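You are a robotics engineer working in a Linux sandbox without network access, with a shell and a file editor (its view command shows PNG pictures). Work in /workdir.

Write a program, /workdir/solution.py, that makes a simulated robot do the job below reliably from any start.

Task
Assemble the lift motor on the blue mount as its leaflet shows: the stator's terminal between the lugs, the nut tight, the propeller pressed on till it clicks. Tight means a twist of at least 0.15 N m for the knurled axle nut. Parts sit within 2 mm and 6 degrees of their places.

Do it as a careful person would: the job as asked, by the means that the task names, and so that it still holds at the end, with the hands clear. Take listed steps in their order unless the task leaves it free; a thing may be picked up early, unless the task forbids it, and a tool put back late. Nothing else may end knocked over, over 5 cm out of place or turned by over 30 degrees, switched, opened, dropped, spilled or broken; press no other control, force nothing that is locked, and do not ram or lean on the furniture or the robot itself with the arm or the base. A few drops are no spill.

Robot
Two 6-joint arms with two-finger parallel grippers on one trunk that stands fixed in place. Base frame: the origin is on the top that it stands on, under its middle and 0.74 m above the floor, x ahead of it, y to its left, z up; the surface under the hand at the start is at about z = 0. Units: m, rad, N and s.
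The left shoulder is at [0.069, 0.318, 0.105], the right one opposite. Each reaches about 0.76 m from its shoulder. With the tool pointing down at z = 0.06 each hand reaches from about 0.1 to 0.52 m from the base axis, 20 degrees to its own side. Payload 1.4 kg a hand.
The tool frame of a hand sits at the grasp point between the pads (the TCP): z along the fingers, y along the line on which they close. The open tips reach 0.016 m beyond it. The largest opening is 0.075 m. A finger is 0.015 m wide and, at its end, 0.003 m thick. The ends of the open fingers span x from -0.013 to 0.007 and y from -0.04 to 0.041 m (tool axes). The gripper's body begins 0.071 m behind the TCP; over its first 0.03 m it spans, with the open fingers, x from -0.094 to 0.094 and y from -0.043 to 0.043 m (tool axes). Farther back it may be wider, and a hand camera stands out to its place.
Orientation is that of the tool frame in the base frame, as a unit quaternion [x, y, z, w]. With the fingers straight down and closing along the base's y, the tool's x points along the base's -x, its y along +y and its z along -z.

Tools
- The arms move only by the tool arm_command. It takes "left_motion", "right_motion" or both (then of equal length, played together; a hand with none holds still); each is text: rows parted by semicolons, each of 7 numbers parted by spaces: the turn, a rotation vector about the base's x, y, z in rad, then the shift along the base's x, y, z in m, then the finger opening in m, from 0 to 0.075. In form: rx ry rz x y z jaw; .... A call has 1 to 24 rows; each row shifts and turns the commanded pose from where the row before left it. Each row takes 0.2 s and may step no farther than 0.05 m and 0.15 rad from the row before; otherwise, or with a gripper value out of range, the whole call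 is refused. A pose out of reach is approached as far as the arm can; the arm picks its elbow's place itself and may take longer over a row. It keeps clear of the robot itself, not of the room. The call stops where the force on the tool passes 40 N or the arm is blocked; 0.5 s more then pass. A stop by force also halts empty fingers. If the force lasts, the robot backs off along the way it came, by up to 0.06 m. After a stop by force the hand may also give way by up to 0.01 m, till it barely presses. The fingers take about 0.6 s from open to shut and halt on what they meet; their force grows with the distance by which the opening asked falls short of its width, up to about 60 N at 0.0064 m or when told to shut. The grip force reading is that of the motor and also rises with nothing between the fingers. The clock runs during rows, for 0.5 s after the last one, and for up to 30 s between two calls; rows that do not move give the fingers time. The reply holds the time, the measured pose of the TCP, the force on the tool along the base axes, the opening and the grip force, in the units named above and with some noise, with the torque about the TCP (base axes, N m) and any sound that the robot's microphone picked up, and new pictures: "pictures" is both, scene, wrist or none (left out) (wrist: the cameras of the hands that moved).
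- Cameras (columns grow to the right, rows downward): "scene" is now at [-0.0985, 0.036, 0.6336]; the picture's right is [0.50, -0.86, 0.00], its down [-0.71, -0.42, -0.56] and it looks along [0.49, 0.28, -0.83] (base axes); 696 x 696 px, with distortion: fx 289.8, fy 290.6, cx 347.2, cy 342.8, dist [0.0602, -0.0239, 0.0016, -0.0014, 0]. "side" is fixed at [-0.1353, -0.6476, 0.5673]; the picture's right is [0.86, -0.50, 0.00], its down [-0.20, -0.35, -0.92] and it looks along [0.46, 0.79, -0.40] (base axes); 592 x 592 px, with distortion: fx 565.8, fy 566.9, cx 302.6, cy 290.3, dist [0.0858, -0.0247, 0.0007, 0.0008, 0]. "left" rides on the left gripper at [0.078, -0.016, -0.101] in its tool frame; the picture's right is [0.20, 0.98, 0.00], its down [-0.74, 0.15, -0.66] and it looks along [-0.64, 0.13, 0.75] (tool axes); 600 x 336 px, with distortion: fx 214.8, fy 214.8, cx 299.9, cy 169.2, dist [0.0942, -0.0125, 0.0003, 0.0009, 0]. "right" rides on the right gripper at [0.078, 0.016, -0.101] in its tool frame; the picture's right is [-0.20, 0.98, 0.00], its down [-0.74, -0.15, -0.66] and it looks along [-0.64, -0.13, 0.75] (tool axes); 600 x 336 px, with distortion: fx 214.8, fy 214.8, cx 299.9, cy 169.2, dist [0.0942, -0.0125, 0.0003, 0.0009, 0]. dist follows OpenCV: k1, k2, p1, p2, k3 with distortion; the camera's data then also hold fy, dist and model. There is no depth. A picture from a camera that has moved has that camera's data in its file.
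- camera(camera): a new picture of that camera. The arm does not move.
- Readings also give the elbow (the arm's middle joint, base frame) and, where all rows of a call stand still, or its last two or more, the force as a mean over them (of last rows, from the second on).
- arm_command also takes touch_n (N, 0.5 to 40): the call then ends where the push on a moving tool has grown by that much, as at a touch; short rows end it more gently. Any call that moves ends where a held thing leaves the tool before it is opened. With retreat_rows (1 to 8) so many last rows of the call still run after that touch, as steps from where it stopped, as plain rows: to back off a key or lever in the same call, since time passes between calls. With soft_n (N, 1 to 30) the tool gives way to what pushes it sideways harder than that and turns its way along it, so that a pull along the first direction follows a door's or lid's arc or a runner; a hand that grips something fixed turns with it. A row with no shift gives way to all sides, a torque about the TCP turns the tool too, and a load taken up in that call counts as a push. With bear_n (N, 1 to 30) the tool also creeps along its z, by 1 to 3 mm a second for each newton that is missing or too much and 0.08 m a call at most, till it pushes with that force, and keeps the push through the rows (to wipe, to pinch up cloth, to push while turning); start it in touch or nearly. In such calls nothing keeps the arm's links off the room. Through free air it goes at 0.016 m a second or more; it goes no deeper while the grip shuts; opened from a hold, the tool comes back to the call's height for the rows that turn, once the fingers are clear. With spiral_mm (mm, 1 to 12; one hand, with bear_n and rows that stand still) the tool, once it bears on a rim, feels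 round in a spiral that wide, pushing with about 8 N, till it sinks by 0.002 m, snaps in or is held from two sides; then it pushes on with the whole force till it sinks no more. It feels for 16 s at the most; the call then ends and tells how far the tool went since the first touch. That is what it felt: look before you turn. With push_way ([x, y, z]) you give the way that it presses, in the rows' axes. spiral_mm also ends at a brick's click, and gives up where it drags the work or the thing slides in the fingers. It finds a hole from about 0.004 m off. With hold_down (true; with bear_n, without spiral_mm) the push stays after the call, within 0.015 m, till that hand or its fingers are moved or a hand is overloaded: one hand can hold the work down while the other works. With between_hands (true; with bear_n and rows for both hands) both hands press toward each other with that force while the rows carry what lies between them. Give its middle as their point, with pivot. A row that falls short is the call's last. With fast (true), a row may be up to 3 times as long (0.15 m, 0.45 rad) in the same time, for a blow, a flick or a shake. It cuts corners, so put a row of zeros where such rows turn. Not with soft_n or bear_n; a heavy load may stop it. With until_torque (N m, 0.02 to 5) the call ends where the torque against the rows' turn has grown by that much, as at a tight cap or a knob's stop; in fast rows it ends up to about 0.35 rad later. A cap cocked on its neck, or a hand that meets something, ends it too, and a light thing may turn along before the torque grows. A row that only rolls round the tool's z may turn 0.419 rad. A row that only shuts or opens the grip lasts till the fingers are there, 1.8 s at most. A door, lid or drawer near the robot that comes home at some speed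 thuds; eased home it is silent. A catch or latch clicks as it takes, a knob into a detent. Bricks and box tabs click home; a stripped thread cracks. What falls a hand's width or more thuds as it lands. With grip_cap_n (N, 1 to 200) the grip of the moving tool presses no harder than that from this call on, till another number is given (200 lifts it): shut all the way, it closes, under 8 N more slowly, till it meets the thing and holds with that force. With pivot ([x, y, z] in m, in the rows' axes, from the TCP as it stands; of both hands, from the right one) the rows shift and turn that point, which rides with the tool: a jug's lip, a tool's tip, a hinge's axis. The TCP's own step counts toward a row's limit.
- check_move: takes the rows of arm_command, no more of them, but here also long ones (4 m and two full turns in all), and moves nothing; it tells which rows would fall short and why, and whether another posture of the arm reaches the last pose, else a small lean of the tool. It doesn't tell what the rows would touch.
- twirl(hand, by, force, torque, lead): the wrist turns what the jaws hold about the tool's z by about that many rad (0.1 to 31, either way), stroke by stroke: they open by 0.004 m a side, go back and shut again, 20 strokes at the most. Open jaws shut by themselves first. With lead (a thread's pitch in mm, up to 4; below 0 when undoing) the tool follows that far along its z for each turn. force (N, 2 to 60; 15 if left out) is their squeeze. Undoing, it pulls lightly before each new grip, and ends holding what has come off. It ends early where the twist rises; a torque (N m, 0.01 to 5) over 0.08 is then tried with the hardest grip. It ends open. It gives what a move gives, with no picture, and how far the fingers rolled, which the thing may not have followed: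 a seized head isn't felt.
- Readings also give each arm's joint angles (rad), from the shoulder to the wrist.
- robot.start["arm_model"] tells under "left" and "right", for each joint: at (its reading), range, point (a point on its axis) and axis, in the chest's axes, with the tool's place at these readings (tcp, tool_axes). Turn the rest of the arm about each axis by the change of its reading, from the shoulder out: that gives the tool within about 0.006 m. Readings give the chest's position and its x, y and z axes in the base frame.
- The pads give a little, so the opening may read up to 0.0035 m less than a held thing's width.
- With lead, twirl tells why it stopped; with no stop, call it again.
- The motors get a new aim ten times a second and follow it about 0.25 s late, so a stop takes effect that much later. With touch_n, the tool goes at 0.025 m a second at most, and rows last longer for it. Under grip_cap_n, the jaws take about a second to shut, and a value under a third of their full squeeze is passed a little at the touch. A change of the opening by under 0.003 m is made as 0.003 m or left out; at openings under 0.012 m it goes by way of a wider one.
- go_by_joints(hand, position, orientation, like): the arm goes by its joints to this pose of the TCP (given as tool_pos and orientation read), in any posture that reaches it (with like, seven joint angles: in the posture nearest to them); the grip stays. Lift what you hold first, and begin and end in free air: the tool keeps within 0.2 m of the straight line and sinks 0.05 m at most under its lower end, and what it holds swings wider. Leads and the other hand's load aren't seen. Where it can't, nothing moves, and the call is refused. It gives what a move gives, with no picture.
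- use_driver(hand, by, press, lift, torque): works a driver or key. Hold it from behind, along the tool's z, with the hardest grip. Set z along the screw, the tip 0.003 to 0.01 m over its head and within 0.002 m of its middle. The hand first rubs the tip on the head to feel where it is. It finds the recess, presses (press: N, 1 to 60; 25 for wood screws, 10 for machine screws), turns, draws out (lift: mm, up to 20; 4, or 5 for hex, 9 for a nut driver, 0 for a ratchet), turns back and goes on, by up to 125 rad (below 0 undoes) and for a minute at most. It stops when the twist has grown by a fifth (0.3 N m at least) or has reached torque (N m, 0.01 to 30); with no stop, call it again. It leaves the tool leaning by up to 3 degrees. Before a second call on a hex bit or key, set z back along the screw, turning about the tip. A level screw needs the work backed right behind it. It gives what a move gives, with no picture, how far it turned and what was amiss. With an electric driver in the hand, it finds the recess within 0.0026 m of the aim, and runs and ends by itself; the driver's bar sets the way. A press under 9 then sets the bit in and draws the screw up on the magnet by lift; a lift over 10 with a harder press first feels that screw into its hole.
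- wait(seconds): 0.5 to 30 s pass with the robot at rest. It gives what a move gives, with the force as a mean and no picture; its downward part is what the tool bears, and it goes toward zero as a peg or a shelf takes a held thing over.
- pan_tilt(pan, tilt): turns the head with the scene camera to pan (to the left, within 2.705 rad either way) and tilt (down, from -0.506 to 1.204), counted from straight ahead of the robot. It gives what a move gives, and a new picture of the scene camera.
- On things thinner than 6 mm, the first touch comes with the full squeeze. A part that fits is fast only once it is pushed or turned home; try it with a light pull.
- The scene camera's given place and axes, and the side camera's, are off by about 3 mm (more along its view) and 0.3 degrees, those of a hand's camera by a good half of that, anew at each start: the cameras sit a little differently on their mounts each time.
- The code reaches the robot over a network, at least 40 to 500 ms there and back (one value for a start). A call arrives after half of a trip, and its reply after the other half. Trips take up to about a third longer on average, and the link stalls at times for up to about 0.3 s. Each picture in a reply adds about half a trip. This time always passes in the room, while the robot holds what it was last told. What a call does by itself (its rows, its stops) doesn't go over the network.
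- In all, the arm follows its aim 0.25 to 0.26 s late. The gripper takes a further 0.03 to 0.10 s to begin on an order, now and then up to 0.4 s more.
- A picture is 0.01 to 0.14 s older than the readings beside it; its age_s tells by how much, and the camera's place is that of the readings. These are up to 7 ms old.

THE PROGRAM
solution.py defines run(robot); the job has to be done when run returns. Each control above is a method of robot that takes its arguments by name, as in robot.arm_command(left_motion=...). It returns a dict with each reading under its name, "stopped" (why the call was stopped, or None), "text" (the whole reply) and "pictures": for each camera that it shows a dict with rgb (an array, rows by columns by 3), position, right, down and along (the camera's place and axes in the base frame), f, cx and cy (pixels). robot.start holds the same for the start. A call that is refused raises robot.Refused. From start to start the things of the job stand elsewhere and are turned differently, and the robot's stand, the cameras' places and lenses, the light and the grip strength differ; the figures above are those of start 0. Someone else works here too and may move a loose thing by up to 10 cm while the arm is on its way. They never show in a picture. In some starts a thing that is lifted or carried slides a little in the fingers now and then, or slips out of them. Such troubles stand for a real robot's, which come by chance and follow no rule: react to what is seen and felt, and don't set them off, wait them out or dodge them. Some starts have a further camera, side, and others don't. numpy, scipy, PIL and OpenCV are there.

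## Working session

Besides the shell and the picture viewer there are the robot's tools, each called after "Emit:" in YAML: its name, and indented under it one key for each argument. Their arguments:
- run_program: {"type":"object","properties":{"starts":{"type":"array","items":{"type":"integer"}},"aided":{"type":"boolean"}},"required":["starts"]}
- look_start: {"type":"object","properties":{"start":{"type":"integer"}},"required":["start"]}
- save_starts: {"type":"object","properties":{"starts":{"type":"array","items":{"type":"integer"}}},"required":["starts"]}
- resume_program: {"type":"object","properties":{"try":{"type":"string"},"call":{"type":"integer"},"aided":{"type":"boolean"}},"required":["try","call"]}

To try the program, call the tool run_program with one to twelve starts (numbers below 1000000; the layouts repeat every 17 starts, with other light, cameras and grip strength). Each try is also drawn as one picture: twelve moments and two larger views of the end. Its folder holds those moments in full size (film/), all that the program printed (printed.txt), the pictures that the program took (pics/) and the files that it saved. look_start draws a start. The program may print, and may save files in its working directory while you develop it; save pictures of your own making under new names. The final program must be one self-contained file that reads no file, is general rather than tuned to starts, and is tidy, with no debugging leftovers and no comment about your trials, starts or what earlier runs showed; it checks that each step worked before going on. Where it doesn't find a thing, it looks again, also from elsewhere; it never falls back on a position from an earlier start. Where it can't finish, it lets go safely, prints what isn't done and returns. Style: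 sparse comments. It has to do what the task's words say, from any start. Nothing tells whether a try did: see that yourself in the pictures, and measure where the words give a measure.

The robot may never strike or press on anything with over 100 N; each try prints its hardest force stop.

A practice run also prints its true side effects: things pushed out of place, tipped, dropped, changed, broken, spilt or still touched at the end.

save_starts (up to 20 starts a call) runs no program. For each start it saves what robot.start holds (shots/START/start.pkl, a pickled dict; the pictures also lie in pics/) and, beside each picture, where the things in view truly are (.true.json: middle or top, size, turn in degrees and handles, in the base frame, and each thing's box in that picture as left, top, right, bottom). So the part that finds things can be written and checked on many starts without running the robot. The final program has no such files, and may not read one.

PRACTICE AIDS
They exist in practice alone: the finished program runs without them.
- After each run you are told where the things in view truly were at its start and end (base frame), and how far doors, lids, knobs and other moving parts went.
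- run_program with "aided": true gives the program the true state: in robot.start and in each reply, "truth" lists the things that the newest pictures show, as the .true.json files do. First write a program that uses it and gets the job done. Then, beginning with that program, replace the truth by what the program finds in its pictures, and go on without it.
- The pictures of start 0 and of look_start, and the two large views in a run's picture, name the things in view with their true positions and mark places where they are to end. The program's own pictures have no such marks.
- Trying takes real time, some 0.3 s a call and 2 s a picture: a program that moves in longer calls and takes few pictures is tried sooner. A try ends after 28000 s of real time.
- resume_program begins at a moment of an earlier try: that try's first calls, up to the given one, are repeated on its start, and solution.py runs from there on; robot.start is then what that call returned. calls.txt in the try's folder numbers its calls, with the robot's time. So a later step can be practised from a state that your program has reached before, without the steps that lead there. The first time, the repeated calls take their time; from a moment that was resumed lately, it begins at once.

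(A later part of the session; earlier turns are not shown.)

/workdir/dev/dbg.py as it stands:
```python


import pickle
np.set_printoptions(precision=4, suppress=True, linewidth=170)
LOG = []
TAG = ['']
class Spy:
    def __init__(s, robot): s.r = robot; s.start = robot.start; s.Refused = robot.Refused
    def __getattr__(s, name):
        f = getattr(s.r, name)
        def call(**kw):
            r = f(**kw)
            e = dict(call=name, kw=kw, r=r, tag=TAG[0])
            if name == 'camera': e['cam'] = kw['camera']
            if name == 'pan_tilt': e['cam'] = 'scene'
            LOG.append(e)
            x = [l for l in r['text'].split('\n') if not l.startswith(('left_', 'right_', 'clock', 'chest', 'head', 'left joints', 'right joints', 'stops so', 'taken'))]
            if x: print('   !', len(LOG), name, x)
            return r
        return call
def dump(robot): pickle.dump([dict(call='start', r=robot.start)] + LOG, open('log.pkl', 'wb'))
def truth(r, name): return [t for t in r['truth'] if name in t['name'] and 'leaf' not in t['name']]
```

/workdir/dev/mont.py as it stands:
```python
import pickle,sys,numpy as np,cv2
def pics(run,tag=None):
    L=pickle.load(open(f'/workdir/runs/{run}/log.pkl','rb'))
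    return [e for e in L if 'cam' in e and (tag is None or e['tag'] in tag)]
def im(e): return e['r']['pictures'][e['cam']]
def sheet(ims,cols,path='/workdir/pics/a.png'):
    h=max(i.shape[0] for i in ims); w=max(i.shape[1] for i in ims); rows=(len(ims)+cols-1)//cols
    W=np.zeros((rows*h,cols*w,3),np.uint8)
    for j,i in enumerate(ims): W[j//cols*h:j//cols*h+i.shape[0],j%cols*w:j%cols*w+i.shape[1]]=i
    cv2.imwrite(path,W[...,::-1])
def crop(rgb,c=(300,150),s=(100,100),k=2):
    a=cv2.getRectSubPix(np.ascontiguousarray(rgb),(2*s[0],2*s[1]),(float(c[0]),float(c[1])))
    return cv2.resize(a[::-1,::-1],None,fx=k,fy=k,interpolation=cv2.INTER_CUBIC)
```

```bash
cd /workdir; ls dev; cat dev/mk.sh; cat dev/p1_core.py dev/p2_arm.py
```

```text
ba.py
base0.py
base1.py
dbg.py
e1.py
e2.py
e3.py
e4.py
e5.py
e6.py
e7.py
kin.py
lib.py
mk.sh
mont.py
p1_core.py
p2_arm.py
p3_vis.py
p4_cal.py
p5_part.py
p6_spot.py
plot.py
start8_0.pkl
vis0.py
x6.py
#!/bin/sh
cd /workdir/dev; cat p[0-9]*.py dbg.py "$@" > ../solution.py; python -m py_compile ../solution.py; rm -rf ../__pycache__
"""Assemble the lift motor: bearing, spacer, bearing, stator, bell, nut, propeller."""
import cv2
import numpy as np
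from scipy.ndimage import map_coordinates
from scipy.optimize import least_squares
from scipy.spatial.transform import Rotation

UP = np.array([0.0, 0.0, 1.0])
DOWN = np.diag([-1.0, 1.0, -1.0])
OPEN = 0.075
norm = np.linalg.norm
# A finger's corners in tool axes, with y counted outward from its pad.
FINGER = np.array([(x, y, z) for z, back, thick in ((0.0165, -0.004, 0.003), (-0.015, -0.022, 0.010),
                                                    (-0.052, -0.042, 0.027), (-0.075, -0.06, 0.027))
                   for x in (0.0075, back) for y in (0, thick)])


class Trouble(Exception):
    pass


def rot(vector):
    return cv2.Rodrigues(np.asarray(vector, float))[0]


def rotvec(matrix):
    return Rotation.from_matrix(matrix).as_rotvec()


def wrap(angle, period=2 * np.pi):
    return (angle + period / 2) % period - period / 2


def flat(angle):
    return np.stack([np.cos(angle), np.sin(angle), 0 * angle], -1)


def bearing_of(vector):
    return np.arctan2(vector[1], vector[0])


def attitude(heading, pitch):
    """Tool axes: the camera faces `heading` and the fingers lean that way by `pitch`."""
    return rot(heading * UP) @ rot([0, -pitch, 0]) @ DOWN


def fingers(gap):
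    return [(FINGER + [0, gap / 2, 0]) * [1, side, 1] for side in (1, -1)]


def sample(image, uv):
    return map_coordinates(image, [uv[..., 1], uv[..., 0]], order=1, mode="nearest")


def blur(image, sigma):
    return cv2.GaussianBlur(image, (0, 0), sigma)


class Chain:
    """Kinematics of one arm."""

    def __init__(self, start, side):
        model = start["arm_model"][side]
        self.used = [i for i, axis in enumerate(model["axis"]) if norm(axis) > 0.5]
        chest = np.array(start["chest position"])
        self.at = np.array(model["at"])[self.used]
        self.limits = np.array(model["range"])[self.used]
        self.points = np.array(model["point"])[self.used] + chest
        axes = np.array(model["axis"])[self.used]
        self.axes = axes / norm(axes, axis=1)[:, None]
        self.tcp = np.array(model["tcp"]) + chest
        self.tool = Rotation.from_matrix(np.array(model["tool_axes"]).T).as_matrix()

    def links(self, q):
        R, t, axes, points = np.eye(3), np.zeros(3), [], []
        for axis, point, angle in zip(self.axes, self.points, q - self.at):
            axes.append(R @ axis)
            points.append(R @ point + t)
            R = R @ rot(axis * angle)
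            t = points[-1] - R @ point
        return R @ self.tcp + t, R @ self.tool, np.array(axes), np.array(points)

    def pose(self, q):
        return self.links(q)[:2]

    def jacobian(self, q, point=None):
        p, _, axes, points = self.links(q)
        return np.vstack([np.cross(axes, (p if point is None else point) - points).T, axes.T])

    def solve(self, p, R, q):
        for _ in range(30):
            here, turned, axes, points = self.links(q)
            miss = np.r_[p - here, rotvec(R @ turned.T)]
            if np.abs(miss).max() < 3e-5:
                return q
            J = np.vstack([np.cross(axes, here - points).T, axes.T])
            step = np.linalg.solve(J.T @ J + 1e-5 * np.eye(6), J.T @ miss)
            q = q + step * min(1.0, 0.5 / np.abs(step).max())
        return None

    def loads(self, q):
        """Rough gravity torque on each joint, in N m."""
        p, _, axes, points = self.links(q)
        masses = [(2, 1.4, (points[1] + points[2]) / 2), (3, 1.0, (points[2] + 2 * points[3]) / 3),
                  (5, 0.9, (points[5] + p) / 2 + (points[5] - p) * 0.4)]
        torque = np.zeros(6)
        for n, mass, centre in masses:
            torque[:n] += (np.cross(centre - points[:n], -9.81 * mass * UP) * axes[:n]).sum(1)
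        return torque


class View:
    """A picture and the camera that took it."""

    def __init__(self, picture):
        self.rgb = picture["rgb"]
        self.t = np.array(picture["position"], float)
        axes = np.array([picture["right"], picture["down"], picture["along"]]).T
        self.R = Rotation.from_matrix(axes).as_matrix()
        self.K = np.array([[picture["f"], 0, picture["cx"]],
                           [0, picture.get("fy", picture["f"]), picture["cy"]], [0, 0, 1]])
        self.dist = np.array(picture.get("dist", np.zeros(5)), float)
        self.hidden = np.zeros(self.rgb.shape[:2], np.float32)
        self.cache = {}

    def project(self, points):
        local = (np.asarray(points) - self.t) @ self.R
        depth = np.maximum(local[..., 2], 1e-3)
        x, y = local[..., 0] / depth, local[..., 1] / depth
        r2 = np.minimum(x * x + y * y, 3.0)
        k1, k2, p1, p2, k3 = self.dist
        gain = 1 + r2 * (k1 + r2 * (k2 + r2 * k3))
        u = x * gain + 2 * p1 * x * y + p2 * (r2 + 2 * x * x)
        v = y * gain + p1 * (r2 + 2 * y * y) + 2 * p2 * x * y
        return np.stack([u * self.K[0, 0] + self.K[0, 2], v * self.K[1, 1] + self.K[1, 2]], -1)

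    def rays(self, uv):
        plain = cv2.undistortPoints(np.array(uv, float).reshape(-1, 1, 2), self.K, self.dist).reshape(-1, 2)
        return np.c_[plain, np.ones(len(plain))] @ self.R.T

    def ground(self, uv, z):
        rays = self.rays(uv)
        return self.t + rays * ((z - self.t[2]) / np.minimum(rays[:, 2:], -1e-3))

    def shows(self, uv, margin=4):
        height, width = self.rgb.shape[:2]
        return ((uv[..., 0] > margin) & (uv[..., 0] < width - 1 - margin) & (uv[..., 1] > margin)
                & (uv[..., 1] < height - 1 - margin) & (sample(self.hidden, uv) < 0.5))

    def hide(self, points):
        """Mark the outline of a convex body as hiding what lies behind it."""
        cv2.fillConvexPoly(self.hidden, cv2.convexHull(self.project(points).round().astype(np.int32)), 1.0)


class Arm:
    """One arm. Poses are true ones: the readings plus errors learnt from views of the mount."""
    # Six joint offsets, the sag of three joints under load, and a shift of the whole arm.
    ERROR_SPREAD = np.array([0.04] * 6 + [0.002, 0.002, 0.005] + [0.015] * 3)

    def __init__(self, robot, side):
        self.robot, self.side = robot, side
        self.chain = Chain(robot.start, side)
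        self.base = self.chain.points[0] * [1, 1, 0]
        self.reply = robot.start
        self.jaw = OPEN
        self.command = self.q
        self.bias = np.zeros(6)
        self.errors = np.zeros(12)
        self.sightings = []
        self.lens_shift = np.zeros(3)
        view = View(robot.start["pictures"][side])
        self.lens_R = self.chain.tool.T @ view.R
        self.lens_t = self.chain.tool.T @ (view.t - self.chain.tcp)

    def reading(self, name):
        return np.array(self.reply[f"{self.side}_{name}"])

    @property
    def q(self):
        return self.reading("joint angles")[self.chain.used]

    @property
    def gap(self):
        return float(self.reading("finger_gap"))

    def bent(self, q):
        return q + self.errors[:6] + np.r_[0, self.errors[6:9], 0, 0] * self.chain.loads(q)

    def pose(self, q=None):
        p, R = self.chain.pose(self.bent(self.q if q is None else q))
        return p + self.errors[9:], R

    def eye(self, q=None):
        p, R = self.pose(q)
        return p + R @ (self.lens_t + self.lens_shift), R @ self.lens_R

    def tool(self, view):
        """The tool's pose that goes with a view's."""
        R = view.R @ self.lens_R.T
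        return view.t - R @ (self.lens_t + self.lens_shift), R

    def learn(self, view, point, weight):
        """Fit the errors to one more view. `weight` tells how well its pose is known, taken about `point`."""
        self.sightings.append((view.q, view.t, view.R, point, weight))

        def residuals(errors):
            self.errors, misses = errors, []
            for q, t, R, pivot, weight in self.sightings:
                eye, axes = self.eye(q)
                turn = axes @ R.T
                misses.append(weight @ np.r_[eye + turn @ (pivot - t) - pivot, rotvec(turn)])
            return np.concatenate(misses)

        self.errors = refine(residuals, self.errors, np.zeros(12), self.ERROR_SPREAD, 1.0, robust=False)[0]

    def outward(self, p):
        return bearing_of(p - self.base)

    def solve(self, p, R, seed=None):
        """Motor angles for a true pose, or None if it is out of reach."""
        if seed is None:
            seed = self.chain.at.copy()
            seed[0] += self.chain.axes[0, 2] * wrap(self.outward(p) - self.outward(self.chain.tcp))
            seed[5] = self.chain.axes[5, 2] * wrap(bearing_of(np.cross(R[:, 1], UP)) - self.outward(p))
        true = self.chain.solve(p - self.errors[9:], R, seed)
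        if true is None:
            return None
        q = true - (self.bent(true) - true)
        return q if self.slack(q) > 0 else None

    def slack(self, q):
        low, high = self.chain.limits.T
        return min((q - low).min() - 0.05, (high - q).min() - 0.05, q[2] - 0.25)

    def lean(self, p, R, seed=None):
        """Like solve, but lets the fingers lean outward as far as it takes."""
        axis = np.cross(flat(self.outward(p)), UP)
        for angle in np.arange(0, 1.0, 0.04):
            q = self.solve(p, rot(axis * angle) @ R, seed)
            if q is not None:
                return q
        raise Trouble(f"the {self.side} arm can't reach {p.round(3)}")

    def band(self, q):
        """How far each joint trails its command through friction."""
        shoulder = 0.009 + 0.0022 * abs(self.chain.loads(q)[1])
        return np.array([0.0045, shoulder, 0.020, 0.013, 0.013, 0.012])

    def send(self, commands, **options):
        rows = []
        p0, R0 = self.chain.pose(self.command)
        for command in commands:
            p1, R1 = self.chain.pose(command)
            turn, shift = rotvec(R1 @ R0.T), p1 - p0
            n = int(max(norm(turn) / 0.148, norm(shift) / 0.049)) + 1
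            rows += [" ".join(f"{v:.6f}" for v in [*turn / n, *shift / n, self.jaw])] * n
            p0, R0 = p1, R1
        for i in range(0, len(rows), 24):
            self.reply = self.robot.arm_command(**{self.side + "_motion": "; ".join(rows[i:i + 24])}, **options)
            if self.reply["stopped"] or "out of reach" in self.reply["text"]:
                self.command = self.q
                return False
        self.command = commands[-1]
        return True

    def follow(self, path, rest=1, free=True, **options):
        """Run through motor angles, leading each joint by its friction."""
        start = last = self.q
        lead = np.clip((self.command - start - self.bias) / self.band(start), -1, 1)
        commands = []
        for q in path:
            lead = np.where(np.abs(q - last) > 4e-4, np.sign(q - last), lead * 0.5)
            commands.append(q + self.bias + lead * self.band(q))
            last = q
        done = self.send(commands + commands[-1:] * rest, **options)
        if done and free:
            moved = (np.abs(lead) == 1) & (lead * (self.q - start) > -0.002)
            self.bias += np.where(moved, np.clip(last - self.q, -0.02, 0.02) * 0.6, 0)
        return done

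    def line(self, p, R, step=0.03):
        """Motor angles along a path that curves round the arm's base."""
        p0, R0 = self.pose()
        a0, a1 = self.outward(p0), self.outward(p)
        r0, r1 = norm((p0 - self.base)[:2]), norm((p - self.base)[:2])
        rolls, tilts = [], []
        for angle, axes in ((a0, R0), (a1, R)):
            heading = bearing_of(np.cross(axes[:, 1], UP))
            rolls.append(wrap(heading - angle))
            tilts.append(rotvec(rot(-heading * UP) @ axes @ DOWN))
        swing = wrap(a1 - a0)
        length = norm([swing * (r0 + r1) / 2, r1 - r0, p[2] - p0[2]])
        turn = abs(swing + rolls[1] - rolls[0]) + norm(tilts[1] - tilts[0])
        n = int(max(length / step, turn / 0.13)) + 1
        path, q = [], self.q
        for s in np.arange(1, n + 1) / n:
            angle = a0 + s * swing
            point = self.base + flat(angle) * (r0 + s * (r1 - r0)) + UP * (p0[2] + s * (p[2] - p0[2]))
            heading = angle + rolls[0] + s * (rolls[1] - rolls[0])
            q = self.lean(point, rot(heading * UP) @ rot(tilts[0] + s * (tilts[1] - tilts[0])) @ DOWN, q)
            path.append(q)
        return path

    def move(self, p, R, step=0.03, **options):
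        return self.follow(self.line(np.asarray(p, float), R, step), **options)

    def nudge(self, point, shift, joints=(1, 3, 4), **options):
        """Shift a point of the tool a little, with few joints: the wrist's are the finest."""
        joints, step = list(joints), np.zeros(6)
        J = self.chain.jacobian(self.bent(self.q), point - self.errors[9:])
        step[joints] = np.linalg.lstsq(J[:3, joints], shift, rcond=None)[0]
        return self.follow([self.q + step], rest=2, **options)

    def grip(self, opening, **options):
        self.jaw = float(np.clip(opening, 0, OPEN))
        self.send([self.command] * 2, **options)

    def look(self):
        view = View(self.robot.camera(camera=self.side)["pictures"][self.side])
        tool_R = view.R @ self.lens_R.T
        view.q = self.chain.solve(view.t - tool_R @ self.lens_t, tool_R, self.q)
        return self.mask(view)

    def mask(self, view):
        view.t, view.R = self.lens_t + self.lens_shift, self.lens_R
        pair = fingers(self.gap)
        for body in pair + [np.array([(x, y, z) for x in (0.01, -0.05) for y in (-0.045, 0.045) for z in (-0.06, -0.1)])]:
            view.hide(body)
        view.t, view.R = self.eye(view.q)
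        return view
```

```bash
cd /workdir; cat dev/p3_vis.py dev/p4_cal.py dev/p5_part.py
```

```text
def tint(view, name):
    """A colour feature of the picture, white-balanced on its grey parts."""
    if "rgb" not in view.cache:
        rgb = view.rgb.astype(np.float32)
        pixels = rgb[::4, ::4].reshape(-1, 3)
        level = pixels.mean(1)
        pale = pixels[(level > np.percentile(level, 45)) & (np.ptp(pixels, axis=1) < 0.3 * level)]
        pale = pale if len(pale) > 200 else pixels
        cast = np.median(pale / pale.mean(1, keepdims=True), axis=0)
        view.cache["rgb"] = rgb / (cast * np.percentile(pale.mean(1), 30))
    if name not in view.cache:
        r, g, b = np.moveaxis(blur(view.cache["rgb"], 0.6), 2, 0)
        level = (r + g + b) / 3
        view.cache[name] = {
            "light": lambda: level,
            "dark": lambda: -np.minimum(level, 0.9),
            "blue": lambda: b - r,
            "red": lambda: r - (g + b) / 2,
            "yellow": lambda: (r + g) / 2 - b,
            "green": lambda: g - r,
        }[name]()
    return view.cache[name]


def normals(view, points, tangents, outwards):
    uv = view.project(points)
    along = view.project(points + tangents * 1e-4) - uv
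    across = np.c_[along[:, 1], -along[:, 0]] / (norm(along, axis=1)[:, None] + 1e-12)
    side = (across * (view.project(points + outwards * 1e-4) - uv)).sum(1)
    return uv, across * np.where(side < 0, -1, 1)[:, None]


def seek_edges(image, uv, across, reach):
    """The steepest fall of the image along each normal: its place and its height."""
    steps = np.arange(-reach - 1, reach + 1.01, 0.25)
    profile = sample(image, uv[:, None] + steps[None, :, None] * across[:, None])
    fall = profile[:, :-8] - profile[:, 8:]
    best = fall.argmax(1)
    rows, k = np.arange(len(uv)), np.clip(best, 1, fall.shape[1] - 2)
    a, b, c = fall[rows, k - 1], fall[rows, k], fall[rows, k + 1]
    offset = steps[4 + k] + 0.25 * np.clip((a - c) / np.minimum(2 * (a - 2 * b + c), -1e-9), -1, 1)
    return uv + offset[:, None] * across, np.where(best == k, b, 0)


def refine(residuals, x, prior, spread, scale, robust=True, rounds=3):
    """Gauss-Newton. Returns the estimate, the information in the data, and the residuals."""
    weight = np.diag(1 / np.asarray(spread) ** 2)
    for _ in range(rounds):
        r = residuals(x)
        J = np.array([(residuals(x + d) - r) / 1e-5 for d in np.eye(len(x)) * 1e-5]).T
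        w = 1 / (1 + (r / scale) ** 2) ** 2 / (2 * scale) ** 2 if robust else np.full(len(r), scale ** -2)
        information = J.T @ (J * w[:, None])
        x = x - np.linalg.solve(information + weight, J.T @ (r * w) + weight @ (x - prior))
    return x, information, residuals(x)


class Mount:
    """The blue mount. Heights are above the bench."""
    HALF, PLATE_NEAR, PLATE_FAR = 0.050, 0.003, 0.0054
    SCREW, SCREW_TOP = 0.040, 0.01055
    FLANGE_R, FLANGE = 0.03115, 0.0301
    TIP = 0.0702

    def __init__(self, centre, yaw):
        self.centre, self.yaw = np.array([centre[0], centre[1], 0.0]), yaw
        self.tip = self.centre + UP * self.TIP

    def outline(self, eye):
        """Points on the borders of the blue area, with the way out of it."""
        points, outwards = [], []
        for way in flat(self.yaw + np.arange(4) * np.pi / 2):
            z = self.PLATE_NEAR if (eye - self.centre) @ way > self.HALF else self.PLATE_FAR
            for s in np.linspace(-0.04, 0.04, 27):
                points.append(way * self.HALF + np.cross(UP, way) * s + UP * z)
                outwards.append(way)
        for way in flat(self.yaw + np.radians(np.arange(-148, 149, 4))):
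            points.append(way * self.FLANGE_R + UP * self.FLANGE)
            outwards.append(-way)
        return np.array(points) + self.centre, np.array(outwards)

    def screws(self):
        corners = flat(self.yaw + np.pi / 4 + np.arange(4) * np.pi / 2)
        return self.centre + corners * self.SCREW * np.sqrt(2) + UP * self.SCREW_TOP

    def align(self, view, reach):
        """Turn the view so that the plate's outline lies roughly on the blue area."""
        blue = np.clip(tint(view, "blue") / (tint(view, "light") + 0.1) / 0.6, 0, 1)
        mask = np.full(blue.shape, 0, np.float32)
        corners = self.centre + flat(self.yaw + np.pi / 4 + np.arange(4) * np.pi / 2) * self.HALF * np.sqrt(2)
        rim = np.concatenate([np.linspace(corners[i - 1], corners[i], 6) for i in range(4)]) + UP * self.PLATE_FAR
        flange = self.centre + flat(np.arange(0, 6.28, 0.2)) * self.FLANGE_R + UP * self.FLANGE
        cv2.fillPoly(mask, [view.project(rim).round().astype(np.int32)], 1.0)
        cv2.fillPoly(mask, [view.project(flange).round().astype(np.int32)], 0.0)
        padded = cv2.copyMakeBorder(blue.astype(np.float32) - 0.3, *[reach] * 4, cv2.BORDER_CONSTANT, value=0)
        dv, du = np.unravel_index(cv2.matchTemplate(padded, mask, cv2.TM_CCORR).argmax(), (2 * reach + 1,) * 2)
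        uv = view.project(self.centre)
        seen, aimed = view.rays([uv + [du - reach, dv - reach], uv])
        view.R = rot(np.cross(seen / norm(seen), aimed / norm(aimed))) @ view.R

    def track(self, view, shift, turn):
        """Correct the view's pose against the mount, from a guess good to `shift` and `turn`."""
        pivot, t0, R0 = self.tip, view.t.copy(), view.R.copy()

        def place(x):
            view.R, view.t = rot(x[3:]) @ R0, pivot + x[:3] + rot(x[3:]) @ (t0 - pivot)

        self.align(view, int(np.clip(2000 * shift + 300 * turn, 8, 60)))
        x = np.r_[0.0, 0.0, 0.0, rotvec(view.R @ R0.T)]
        x[:3] = t0 - pivot - rot(x[3:]) @ (t0 - pivot)
        blue, light = tint(view, "blue"), tint(view, "light")
        pits = blur(light, 2.0) - blur(light, 0.5)
        grid = np.stack(np.meshgrid(*[np.arange(-2, 2.01, 0.2)] * 2), -1).reshape(-1, 2)
        for reach in (10, 6, 3, 2, 1.5):
            place(x)
            points, outwards = self.outline(view.t)
            uv, across = normals(view, points, np.cross(UP, outwards), outwards)
            found, fall = seek_edges(blue, uv, across, reach)
            beyond = found + 3 * across
            good = (view.shows(uv) & (fall > 0.16) & (sample(light, beyond) > 0.5)
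                    & (np.abs(sample(blue, beyond)) < 0.2))
            heads, seen = [], []
            for screw in self.screws() if reach < 3 else []:
                near = view.project(screw) + grid
                depth = map_coordinates(pits, near.T[::-1], order=3, prefilter=False, mode="nearest")
                if view.shows(near[0], 8) and depth.max() > 0.06 and np.abs(grid[depth.argmax()]).max() < 1.9:
                    heads.append(screw)
                    seen.append(near[depth.argmax()])

            def residuals(x):
                place(x)
                edges = ((view.project(points[good]) - found[good]) * across[good]).sum(1)
                dots = (view.project(np.reshape(heads, (-1, 3))) - np.reshape(seen, (-1, 2))).ravel()
                return np.r_[edges, dots, dots, dots, dots]

            x, information, r = refine(residuals, x, np.zeros(6), [shift] * 3 + [turn] * 3, max(0.5, reach / 4))
        doubt = np.linalg.inv(information + np.eye(6)) + np.diag([0.0005] * 3 + [0.003] * 3) ** 2
        view.weight = np.linalg.cholesky(np.linalg.inv(doubt)).T
        view.support = int((np.abs(r[:good.sum()]) < 0.6).sum())
        view.debug = (found[good], np.reshape(seen, (-1, 2)), r)
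        return view.support >= 35


def seat_camera(arm, views):
    """Where the hand camera really sits, from where it shows the open fingertips."""
    light = np.minimum(np.max([tint(view, "light") for view in views], axis=0), 1.05)
    probe = View.__new__(View)
    probe.K, probe.dist, probe.R, probe.t = views[0].K, views[0].dist, arm.lens_R, arm.lens_t
    tips = np.array([[0.006, -0.0389, 0.014], [0.006, 0.0389, 0.014]])
    seen = []
    for uv in np.round(probe.project(tips) + [0, 6]):
        patch = cv2.resize(cv2.getRectSubPix(light, (41, 41), tuple(uv)), None, fx=5, fy=5,
                           interpolation=cv2.INTER_CUBIC)
        dark, bright = np.percentile(patch[-50:], 15), np.median(patch[:50])
        labels = cv2.connectedComponents((patch < (dark + bright) / 2).astype(np.uint8))[1]
        if bright < 1.5 * dark or not labels[-1].any():
            return False
        rows, columns = np.nonzero(labels == np.bincount(labels[-1][labels[-1] > 0]).argmax())
        seen.append(uv + (np.c_[columns, rows][:600].mean(0) - 102) / 5)

    def residuals(shift):
        probe.t = arm.lens_t + shift
        return (probe.project(tips) - seen).ravel()

    shift = least_squares(lambda x: np.r_[residuals(x) / 0.4, x / 0.003], np.zeros(3), x_scale=0.001).x
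    r = residuals(shift)
    if norm(shift) > 0.009 or np.abs(r).max() > 1.5:
        return False
    arm.lens_shift = shift
    return True


class Shape:
    """A turned part, known by the circles on which a colour ends.

    A circle is (colour, radius, depth below the top, +1 if the colour lies inside it or -1,
    and the arc that shows, in degrees from the side that faces the camera).
    """

    def __init__(self, name, radius, height, contrast, circles):
        self.name, self.radius, self.height, self.contrast, self.circles = name, radius, height, contrast, circles

    def edges(self, eye, top, axis):
        near = np.cross(np.cross(axis, eye - top), axis)
        near /= norm(near)
        for colour, radius, depth, sign, (first, last) in self.circles:
            angles = np.radians(np.linspace(first, last, max(3, int((last - first) * (radius + 0.004) * 7))))
            angles = np.r_[angles, -angles]
            ways = np.outer(np.cos(angles), near) + np.outer(np.sin(angles), np.cross(axis, near))
            yield colour, ways * radius - axis * depth, np.cross(axis, ways), ways * sign

    def align(self, view, top, axis, reach):
        """The place, across the line of sight, where the circles match best."""
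        shifts = np.stack(np.meshgrid(*[np.arange(-reach, reach + 1)] * 2), -1).reshape(-1, 1, 2)
        score, count = 0, 0
        for colour, points, tangents, outwards in self.edges(view.t, top, axis):
            uv, across = normals(view, top + points[::2], tangents[::2], outwards[::2])
            image = tint(view, colour)
            fall = sample(image, uv - 1.5 * across + shifts) - sample(image, uv + 1.5 * across + shifts)
            score, count = score + np.clip(fall / self.contrast, -2, 2).sum(1), count + len(uv)
        ray = view.rays(view.project(top) + shifts[score.argmax()])[0]
        return view.t + ray * ((top - view.t) @ axis) / (ray @ axis)

    def fit(self, view, top, axis, spread, tilt, reach):
        """The middle of the top, the axis and the share of the circles seen, from a guess good to `spread`."""
        sides = np.linalg.svd(axis[None])[2][1:]
        scale = np.linalg.cholesky(spread) if np.ndim(spread) == 2 else np.diag(spread)
        x = np.r_[np.linalg.solve(scale, self.align(view, top, axis, reach) - top), 0, 0, 0]
        for reach in (3, 2, 1.5):
            turn, rows, count = rot(x[3:5] @ sides), [], 0
            for colour, points, tangents, outwards in self.edges(view.t, top + scale @ x[:3], turn @ axis):
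                uv, across = normals(view, top + scale @ x[:3] + points, tangents, outwards)
                found, fall = seek_edges(tint(view, colour), uv, across, reach)
                shown = view.shows(uv)
                rows.append(np.c_[points @ turn, found, across][shown & (fall > self.contrast / 2)])
                count += shown.sum()
            rows = np.concatenate(rows)

            def residuals(x):
                uv = view.project(top + scale @ x[:3] + rows[:, :3] @ rot(x[3:5] @ sides).T)
                return ((uv - rows[:, 3:5]) * rows[:, 5:]).sum(1) + x[5]

            x, information, r = refine(residuals, x, np.zeros(6), [1, 1, 1, tilt, tilt, 0.2], reach / 2.5)
        view.debug = (rows, r, information, x)
        return top + scale @ x[:3], rot(x[3:5] @ sides) @ axis, (np.abs(r) < 0.6).sum() / max(count, 12)


class Dome(Shape):
    """The propeller's spinner, known by its dark outline."""
    DEPTHS = np.r_[0.022 * np.linspace(0.1, 1, 30) ** 2, np.linspace(0.024, 0.034, 6)]
    RADII = 0.0186 * (1 - (1 - np.minimum(DEPTHS / 0.022, 1)) ** 2) ** 0.6
    PROFILE = np.array([RADII, DEPTHS, np.arctan(np.gradient(RADII, DEPTHS))])

    def edges(self, eye, top, axis):
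        yield from super().edges(eye, top, axis)
        near = np.cross(np.cross(axis, eye - top), axis)
        radius, depth, slope = self.PROFILE
        cosine = (radius - np.tan(slope) * ((eye - top) @ axis + depth)) / norm(near)
        keep = np.tile(np.abs(cosine) < 1, 2)
        angles = np.outer([1, -1], np.arccos(np.clip(cosine, -1, 1))).ravel()[keep, None]
        radius, depth, slope = np.tile(self.PROFILE, 2)[:, keep, None]
        ways = (np.cos(angles) * near + np.sin(angles) * np.cross(axis, near)) / norm(near)
        points, outwards = ways * radius - axis * depth, ways * np.cos(slope) + axis * np.sin(slope)
        yield "dark", points, np.cross(outwards, top + points - eye), outwards


WHOLE = (5, 175)
BEARING = Shape("bearing", 0.011, 0.007, 0.12, [("red", 0.00928, 0, 1, WHOLE), ("red", 0.00583, 0.00018, -1, WHOLE)])
SPACER = Shape("spacer", 0.007, 0.010, 0.10, [("yellow", 0.00675, 0, 1, (95, 175)), ("yellow", 0.0065, 0.01, 1, (5, 80)),
                                              ("yellow", 0.00655, 0.005, 1, (84, 90))])
STATOR = Shape("stator", 0.025, 0.022, 0.12, [("green", 0.02014, 0.0009, 1, WHOLE), ("light", 0.0174, 0, -1, WHOLE)])
BELL = Shape("bell", 0.029, 0.028, 0.12, [("red", 0.02926, 0.005, 1, (100, 175)), ("red", 0.02914, 0.0089, 1, (5, 75)),
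                                          ("red", 0.0089, 0, -1, WHOLE)])
NUT = Shape("nut", 0.013, 0.019, 0.25, [("light", 0.00385, 0, -1, WHOLE)])
PROPELLER = Dome("propeller", 0.019, 0.040, 0.2, [("dark", 0.0187, 0.040, 1, (5, 75))])


def level_axes(axis):
    """Two directions square to a nearly upright axis, like the base's x and y."""
    side = np.cross(axis, [1, 0, 0])
    return np.array([np.cross(side, axis), side]) / norm(side)


def terminal_bearing(view, top, axis):
    """Which way the stator's terminal points, or None if it doesn't show."""
    angles = np.radians(np.arange(0, 360, 2))
    ways = flat(angles)[:, :2] @ level_axes(axis)
    points = ways[:, None] * np.linspace(0.031, 0.038, 4)[:, None] - axis * 0.020
    sight = view.t - top - points
    rises = np.linspace(0, 0.020, 6)[:, None, None, None]
    passes = norm(np.cross(points + sight * rises / (sight @ axis)[..., None], axis), axis=-1).min(0)
    uv = view.project(top + points)
    orange = (sample(tint(view, "yellow"), uv) > 0.25 * sample(tint(view, "light"), uv) + 0.08) & (passes > 0.027)
    share = (orange & view.shows(uv)).mean(1)
    window = np.convolve(np.r_[share[-5:], share, share[:5]], np.ones(11) / 11, "valid")
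    if window.max() < 0.4:
        return None
    offsets = wrap(angles - angles[window.argmax()])
    return angles[window.argmax()] + np.average(offsets, weights=share * (np.abs(offsets) < 0.3))


def tooth_bearing(view, top, axis, guess):
    """The direction of the stator's tooth nearest to a guess."""
    angles = np.radians(np.arange(0, 360, 2))
    points = (flat(angles)[:, :2] @ level_axes(axis))[:, None] * np.array([[0.022], [0.0232]]) - axis * 0.0018
    copper = sample(tint(view, "red"), view.project(top + points)).mean(1)
    copper -= np.convolve(np.r_[copper[-7:], copper, copper[:7]], np.ones(15) / 15, "valid")
    facing = np.maximum(np.cos(angles - bearing_of(view.t - top)), 0) ** 2
    return guess + wrap(np.angle((copper * facing) @ np.exp(12j * angles)) / 12 - guess, np.pi / 6)
```

```bash
cd /workdir; cat dev/p6_spot.py dev/dbg.py dev/lib.py; cat /tmp/d.py
```

```text
CELL = 0.002
BENCH = np.stack(np.meshgrid(np.arange(-0.04, 0.66, CELL), np.arange(-0.52, 0.76, CELL), indexing="ij"), -1)
# For each part: the height at which it is sought, radii in mm, and the features' levels at those radii.
LOOKS = {
    "bearing": (0.024, [0, 7, 10, 14], {"red": [0.15, 0.35, 0.2, 0], "yellow": [0, 0.02, 0.02, 0]}),
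    "spacer": (0.024, [0, 7, 11], {"red": [0.1, 0.07, 0], "yellow": [0.25, 0.2, 0]}),
    "stator": (0.028, [0, 15, 19, 23, 30], {"red": [-0.06, -0.14, 0, 0.17, 0], "yellow": [0.03, 0.14, 0.17, 0.16, 0]}),
    "bell": (0.023, [0, 8, 23, 34], {"red": [0.65, 0.95, 0.95, 0], "yellow": [-0.06, -0.11, -0.11, 0]}),
    "nut": (0.021, [0, 8, 17, 23], {"busy": [0.45, 0.27, 0.18, 0], "red": [0] * 4, "yellow": [0] * 4}),
}


def overhead(view, height):
    """Colour features on a level plane, as if seen from above. Bare bench and board read zero."""
    if height not in view.cache:
        uv = view.project(np.dstack([BENCH, np.full(BENCH.shape[:2], height)]))
        shown = view.shows(uv).astype(np.float32)
        tint(view, "light")
        r, g, b = np.moveaxis(cv2.remap(view.cache["rgb"], uv.astype(np.float32), None, cv2.INTER_LINEAR), 2, 0)
        level = (r + g + b) / 3
        coarse = np.clip(np.where(shown, level, 1) * 100, 0, 255).astype(np.uint8)[::2, ::2]
        ground = cv2.resize(cv2.medianBlur(coarse, 25), level.shape[::-1]) / np.float32(100) + 0.1
        logs = np.log(blur(level, 0.6) + 0.15)
        edges = np.hypot(*np.gradient(logs)) * cv2.erode(shown, np.ones((5, 5)))
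        features = {"red": (r - g) / (level + 0.2), "yellow": (g - b) / (level + 0.2),
                    "dark": np.clip(1.6 - 2 * (level + 0.1) / ground, 0, 0.7), "busy": np.minimum(4 * edges, 0.5)}
        view.cache[height] = {name: image * shown for name, image in features.items()}
    return view.cache[height]


def match(features, template, window, floor=0.15):
    """How much each place looks like the template, from 0 to 1."""
    def spread(image, kernel):
        return cv2.filter2D(image, -1, kernel.astype(np.float32), borderType=cv2.BORDER_CONSTANT)

    power = sum((image ** 2).sum() for image in template.values())
    product = sum(spread(features[name], image) for name, image in template.items())
    energy = np.maximum(spread(sum(features[name] ** 2 for name in template), window), 0)
    return product / np.sqrt((energy + floor * power) * power)


def patch(radius):
    """Forward and leftward distances on a square of cells."""
    n = int(radius / CELL)
    return np.mgrid[-n:n + 1, -n:n + 1] * CELL


def peaks(score, least, count=4):
    rows, columns = np.nonzero((score > least) & (score == cv2.dilate(score, np.ones((13, 13)))))
    return sorted(zip(score[rows, columns], rows, columns), reverse=True)[:count]


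def spot_round(view, shape, allowed):
    """Places that look like the part, best first, as (score, top, None)."""
    radii = np.hypot(*patch(shape.radius + 0.014))
    height, marks, levels = LOOKS[shape.name]
    template = {name: np.interp(radii * 1000, marks, level) for name, level in levels.items()}
    score = match(overhead(view, height), template, radii < shape.radius + 0.014) * allowed
    return [(s, np.r_[BENCH[i, j], height], None) for s, i, j in peaks(score, 0.4)]


def spot_propeller(view, allowed):
    """Places that look like the propeller, best first, as (score, top, direction of the blades)."""
    dark = {"dark": cv2.resize(overhead(view, 0.012)["dark"], None, fx=0.5, fy=0.5, interpolation=cv2.INTER_AREA)}
    x, y = patch(0.08) * 2
    angles, scores = np.radians(np.arange(0, 180, 5)), []
    for angle in angles:
        along, across = np.abs(x * np.cos(angle) + y * np.sin(angle)), np.abs(y * np.cos(angle) - x * np.sin(angle))
        width = np.interp(along, [0, 0.012, 0.022, 0.05, 0.08, 0.14], [0.02, 0.018, 0.009, 0.016, 0.014, 0.004])
        body = 0.6 * np.clip((width - across) / 0.006 + 0.5, 0, 1) * (along < 0.14)
        scores.append(match(dark, {"dark": body}, (across < 0.036) & (along < 0.16)))
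    score = np.max(scores, 0) * allowed[::2, ::2]
    return [(s, np.r_[BENCH[2 * i, 2 * j] + CELL / 2, 0.04], angles[np.argmax([one[i, j] for one in scores])])
            for s, i, j in peaks(score, 0.4)]


def spot_mount(view, allowed):
    """The best match of the blue plate, as (score, mount)."""
    x, y = patch(0.09)
    best = (0, None)
    for yaw in np.radians(np.arange(-44, 46, 2)):
        reach = np.maximum(np.abs(x * np.cos(yaw) + y * np.sin(yaw)), np.abs(y * np.cos(yaw) - x * np.sin(yaw)))
        plate = np.clip((Mount.HALF - reach) / CELL + 0.5, 0, 1) * (np.hypot(x, y) > 0.04)
        window = (reach < 0.065) & (np.hypot(x, y) > 0.04)
        score = match(overhead(view, 0.005), {"red": -0.55 * plate, "yellow": -0.3 * plate}, window) * allowed
        if score.max() > best[0]:
            best = (score.max(), Mount(BENCH.reshape(-1, 2)[score.argmax()], yaw))
    return best


import pickle
np.set_printoptions(precision=4, suppress=True, linewidth=170)
LOG = []
TAG = ['']
class Spy:
    def __init__(s, robot): s.r = robot; s.start = robot.start; s.Refused = robot.Refused
    def __getattr__(s, name):
        f = getattr(s.r, name)
        def call(**kw):
            r = f(**kw)
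            e = dict(call=name, kw=kw, r=r, tag=TAG[0])
            if name == 'camera': e['cam'] = kw['camera']
            if name == 'pan_tilt': e['cam'] = 'scene'
            LOG.append(e)
            x = [l for l in r['text'].split('\n') if not l.startswith(('left_', 'right_', 'clock', 'chest', 'head', 'left joints', 'right joints', 'stops so', 'taken'))]
            if x: print('   !', len(LOG), name, x)
            return r
        return call
def dump(robot): pickle.dump([dict(call='start', r=robot.start)] + LOG, open('log.pkl', 'wb'))
def truth(r, name): return [t for t in r['truth'] if name in t['name'] and 'leaf' not in t['name']]
import pickle,sys,time
exec(''.join(open('/workdir/dev/'+f).read() for f in sorted(__import__('os').listdir('/workdir/dev')) if f.startswith('p') and f[1].isdigit()))
from mont import sheet,crop
np.set_printoptions(precision=3, suppress=True, linewidth=190)
def load(run): return pickle.load(open(f'/workdir/runs/{run}/log.pkl','rb'))
class Fake:
    def __init__(s,start): s.start=start
def views(L,tags=None,cams=('left','right')):
    arms={s:Arm(Fake(L[0]['r']),s) for s in ('left','right')}; out=[]
    for i,e in enumerate(L):
        if 'left_joint angles' in e['r']:
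            for a in arms.values(): a.reply=e['r']
        if e.get('cam') in cams and (tags is None or any(e['tag'].startswith(t) for t in tags)):
            v=View(e['r']['pictures'][e['cam']]); v.side=e['cam']; v.tag=e['tag']; v.i=i; v.e=e
            if v.side in arms:
                A=arms[v.side]; tR=v.R@A.lens_R.T; v.q=A.chain.solve(v.t-tR@A.lens_t,tR,A.q); v.gap=A.gap; v.A=A; cal=e.get('cal')
            if v.side in arms:
                if cal: A.errors,A.lens_shift=cal
                A.mask(v)
            out.append(v)
    return arms,out
def draw(v,pts,c=None,s=(90,90),k=2,cols=((255,255,0),(255,0,255),(0,255,0),(255,128,0))):
    c=np.array((300,120) if c is None else c,float); I=np.ascontiguousarray(crop(v.rgb,c,s,k))
    for P,col in zip(pts,cols):
        for u in np.reshape(P,(-1,2)):
            w=(c-u+np.array(s))*k-0.5
            if np.abs(w).max()<5000: cv2.circle(I,(int(w[0]*16),int(w[1]*16)),10,col,-1,cv2.LINE_AA,4)
    return I
import sys; sys.path.insert(0,'/workdir/dev')
from lib import *
import json,glob
allowed=(np.minimum(norm(BENCH-[0.06,0.3],axis=-1),norm(BENCH-[0.06,-0.3],axis=-1))<0.53)&(BENCH[...,0]>0.04)
for k in range(17):
    s=pickle.load(open(f'/workdir/shots/{k}/start.pkl','rb')); v=View(s['pictures']['scene'])
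    T=sum([json.load(open(f))['things'] for f in glob.glob(f'/workdir/shots/{k}/pics/*.true.json')],[]); o=''; t0=time.time()
    for n,S in (('ball',BEARING),('spacer',SPACER),('stator',STATOR),('rotor bell',BELL),('nut',NUT),('spinner',PROPELLER)):
        C=[np.array(t['centre'][:2]) for t in T if n in t['name']]
        R=spot_propeller(v,allowed) if S is PROPELLER else spot_round(v,S,allowed)
        o+=' | '+S.name[:4]+' '+' '.join(('*' if C and min(norm(c-top[:2]) for c in C)<0.02 else '')+'%d'%(sc*100) for sc,top,_ in R)
    t1=time.time(); sc,m=spot_mount(v,allowed); print(k,o,'M %.2f'%sc,m.centre[:2],round(np.degrees(m.yaw)),'%.1f %.1f'%(t1-t0,time.time()-t1))
```

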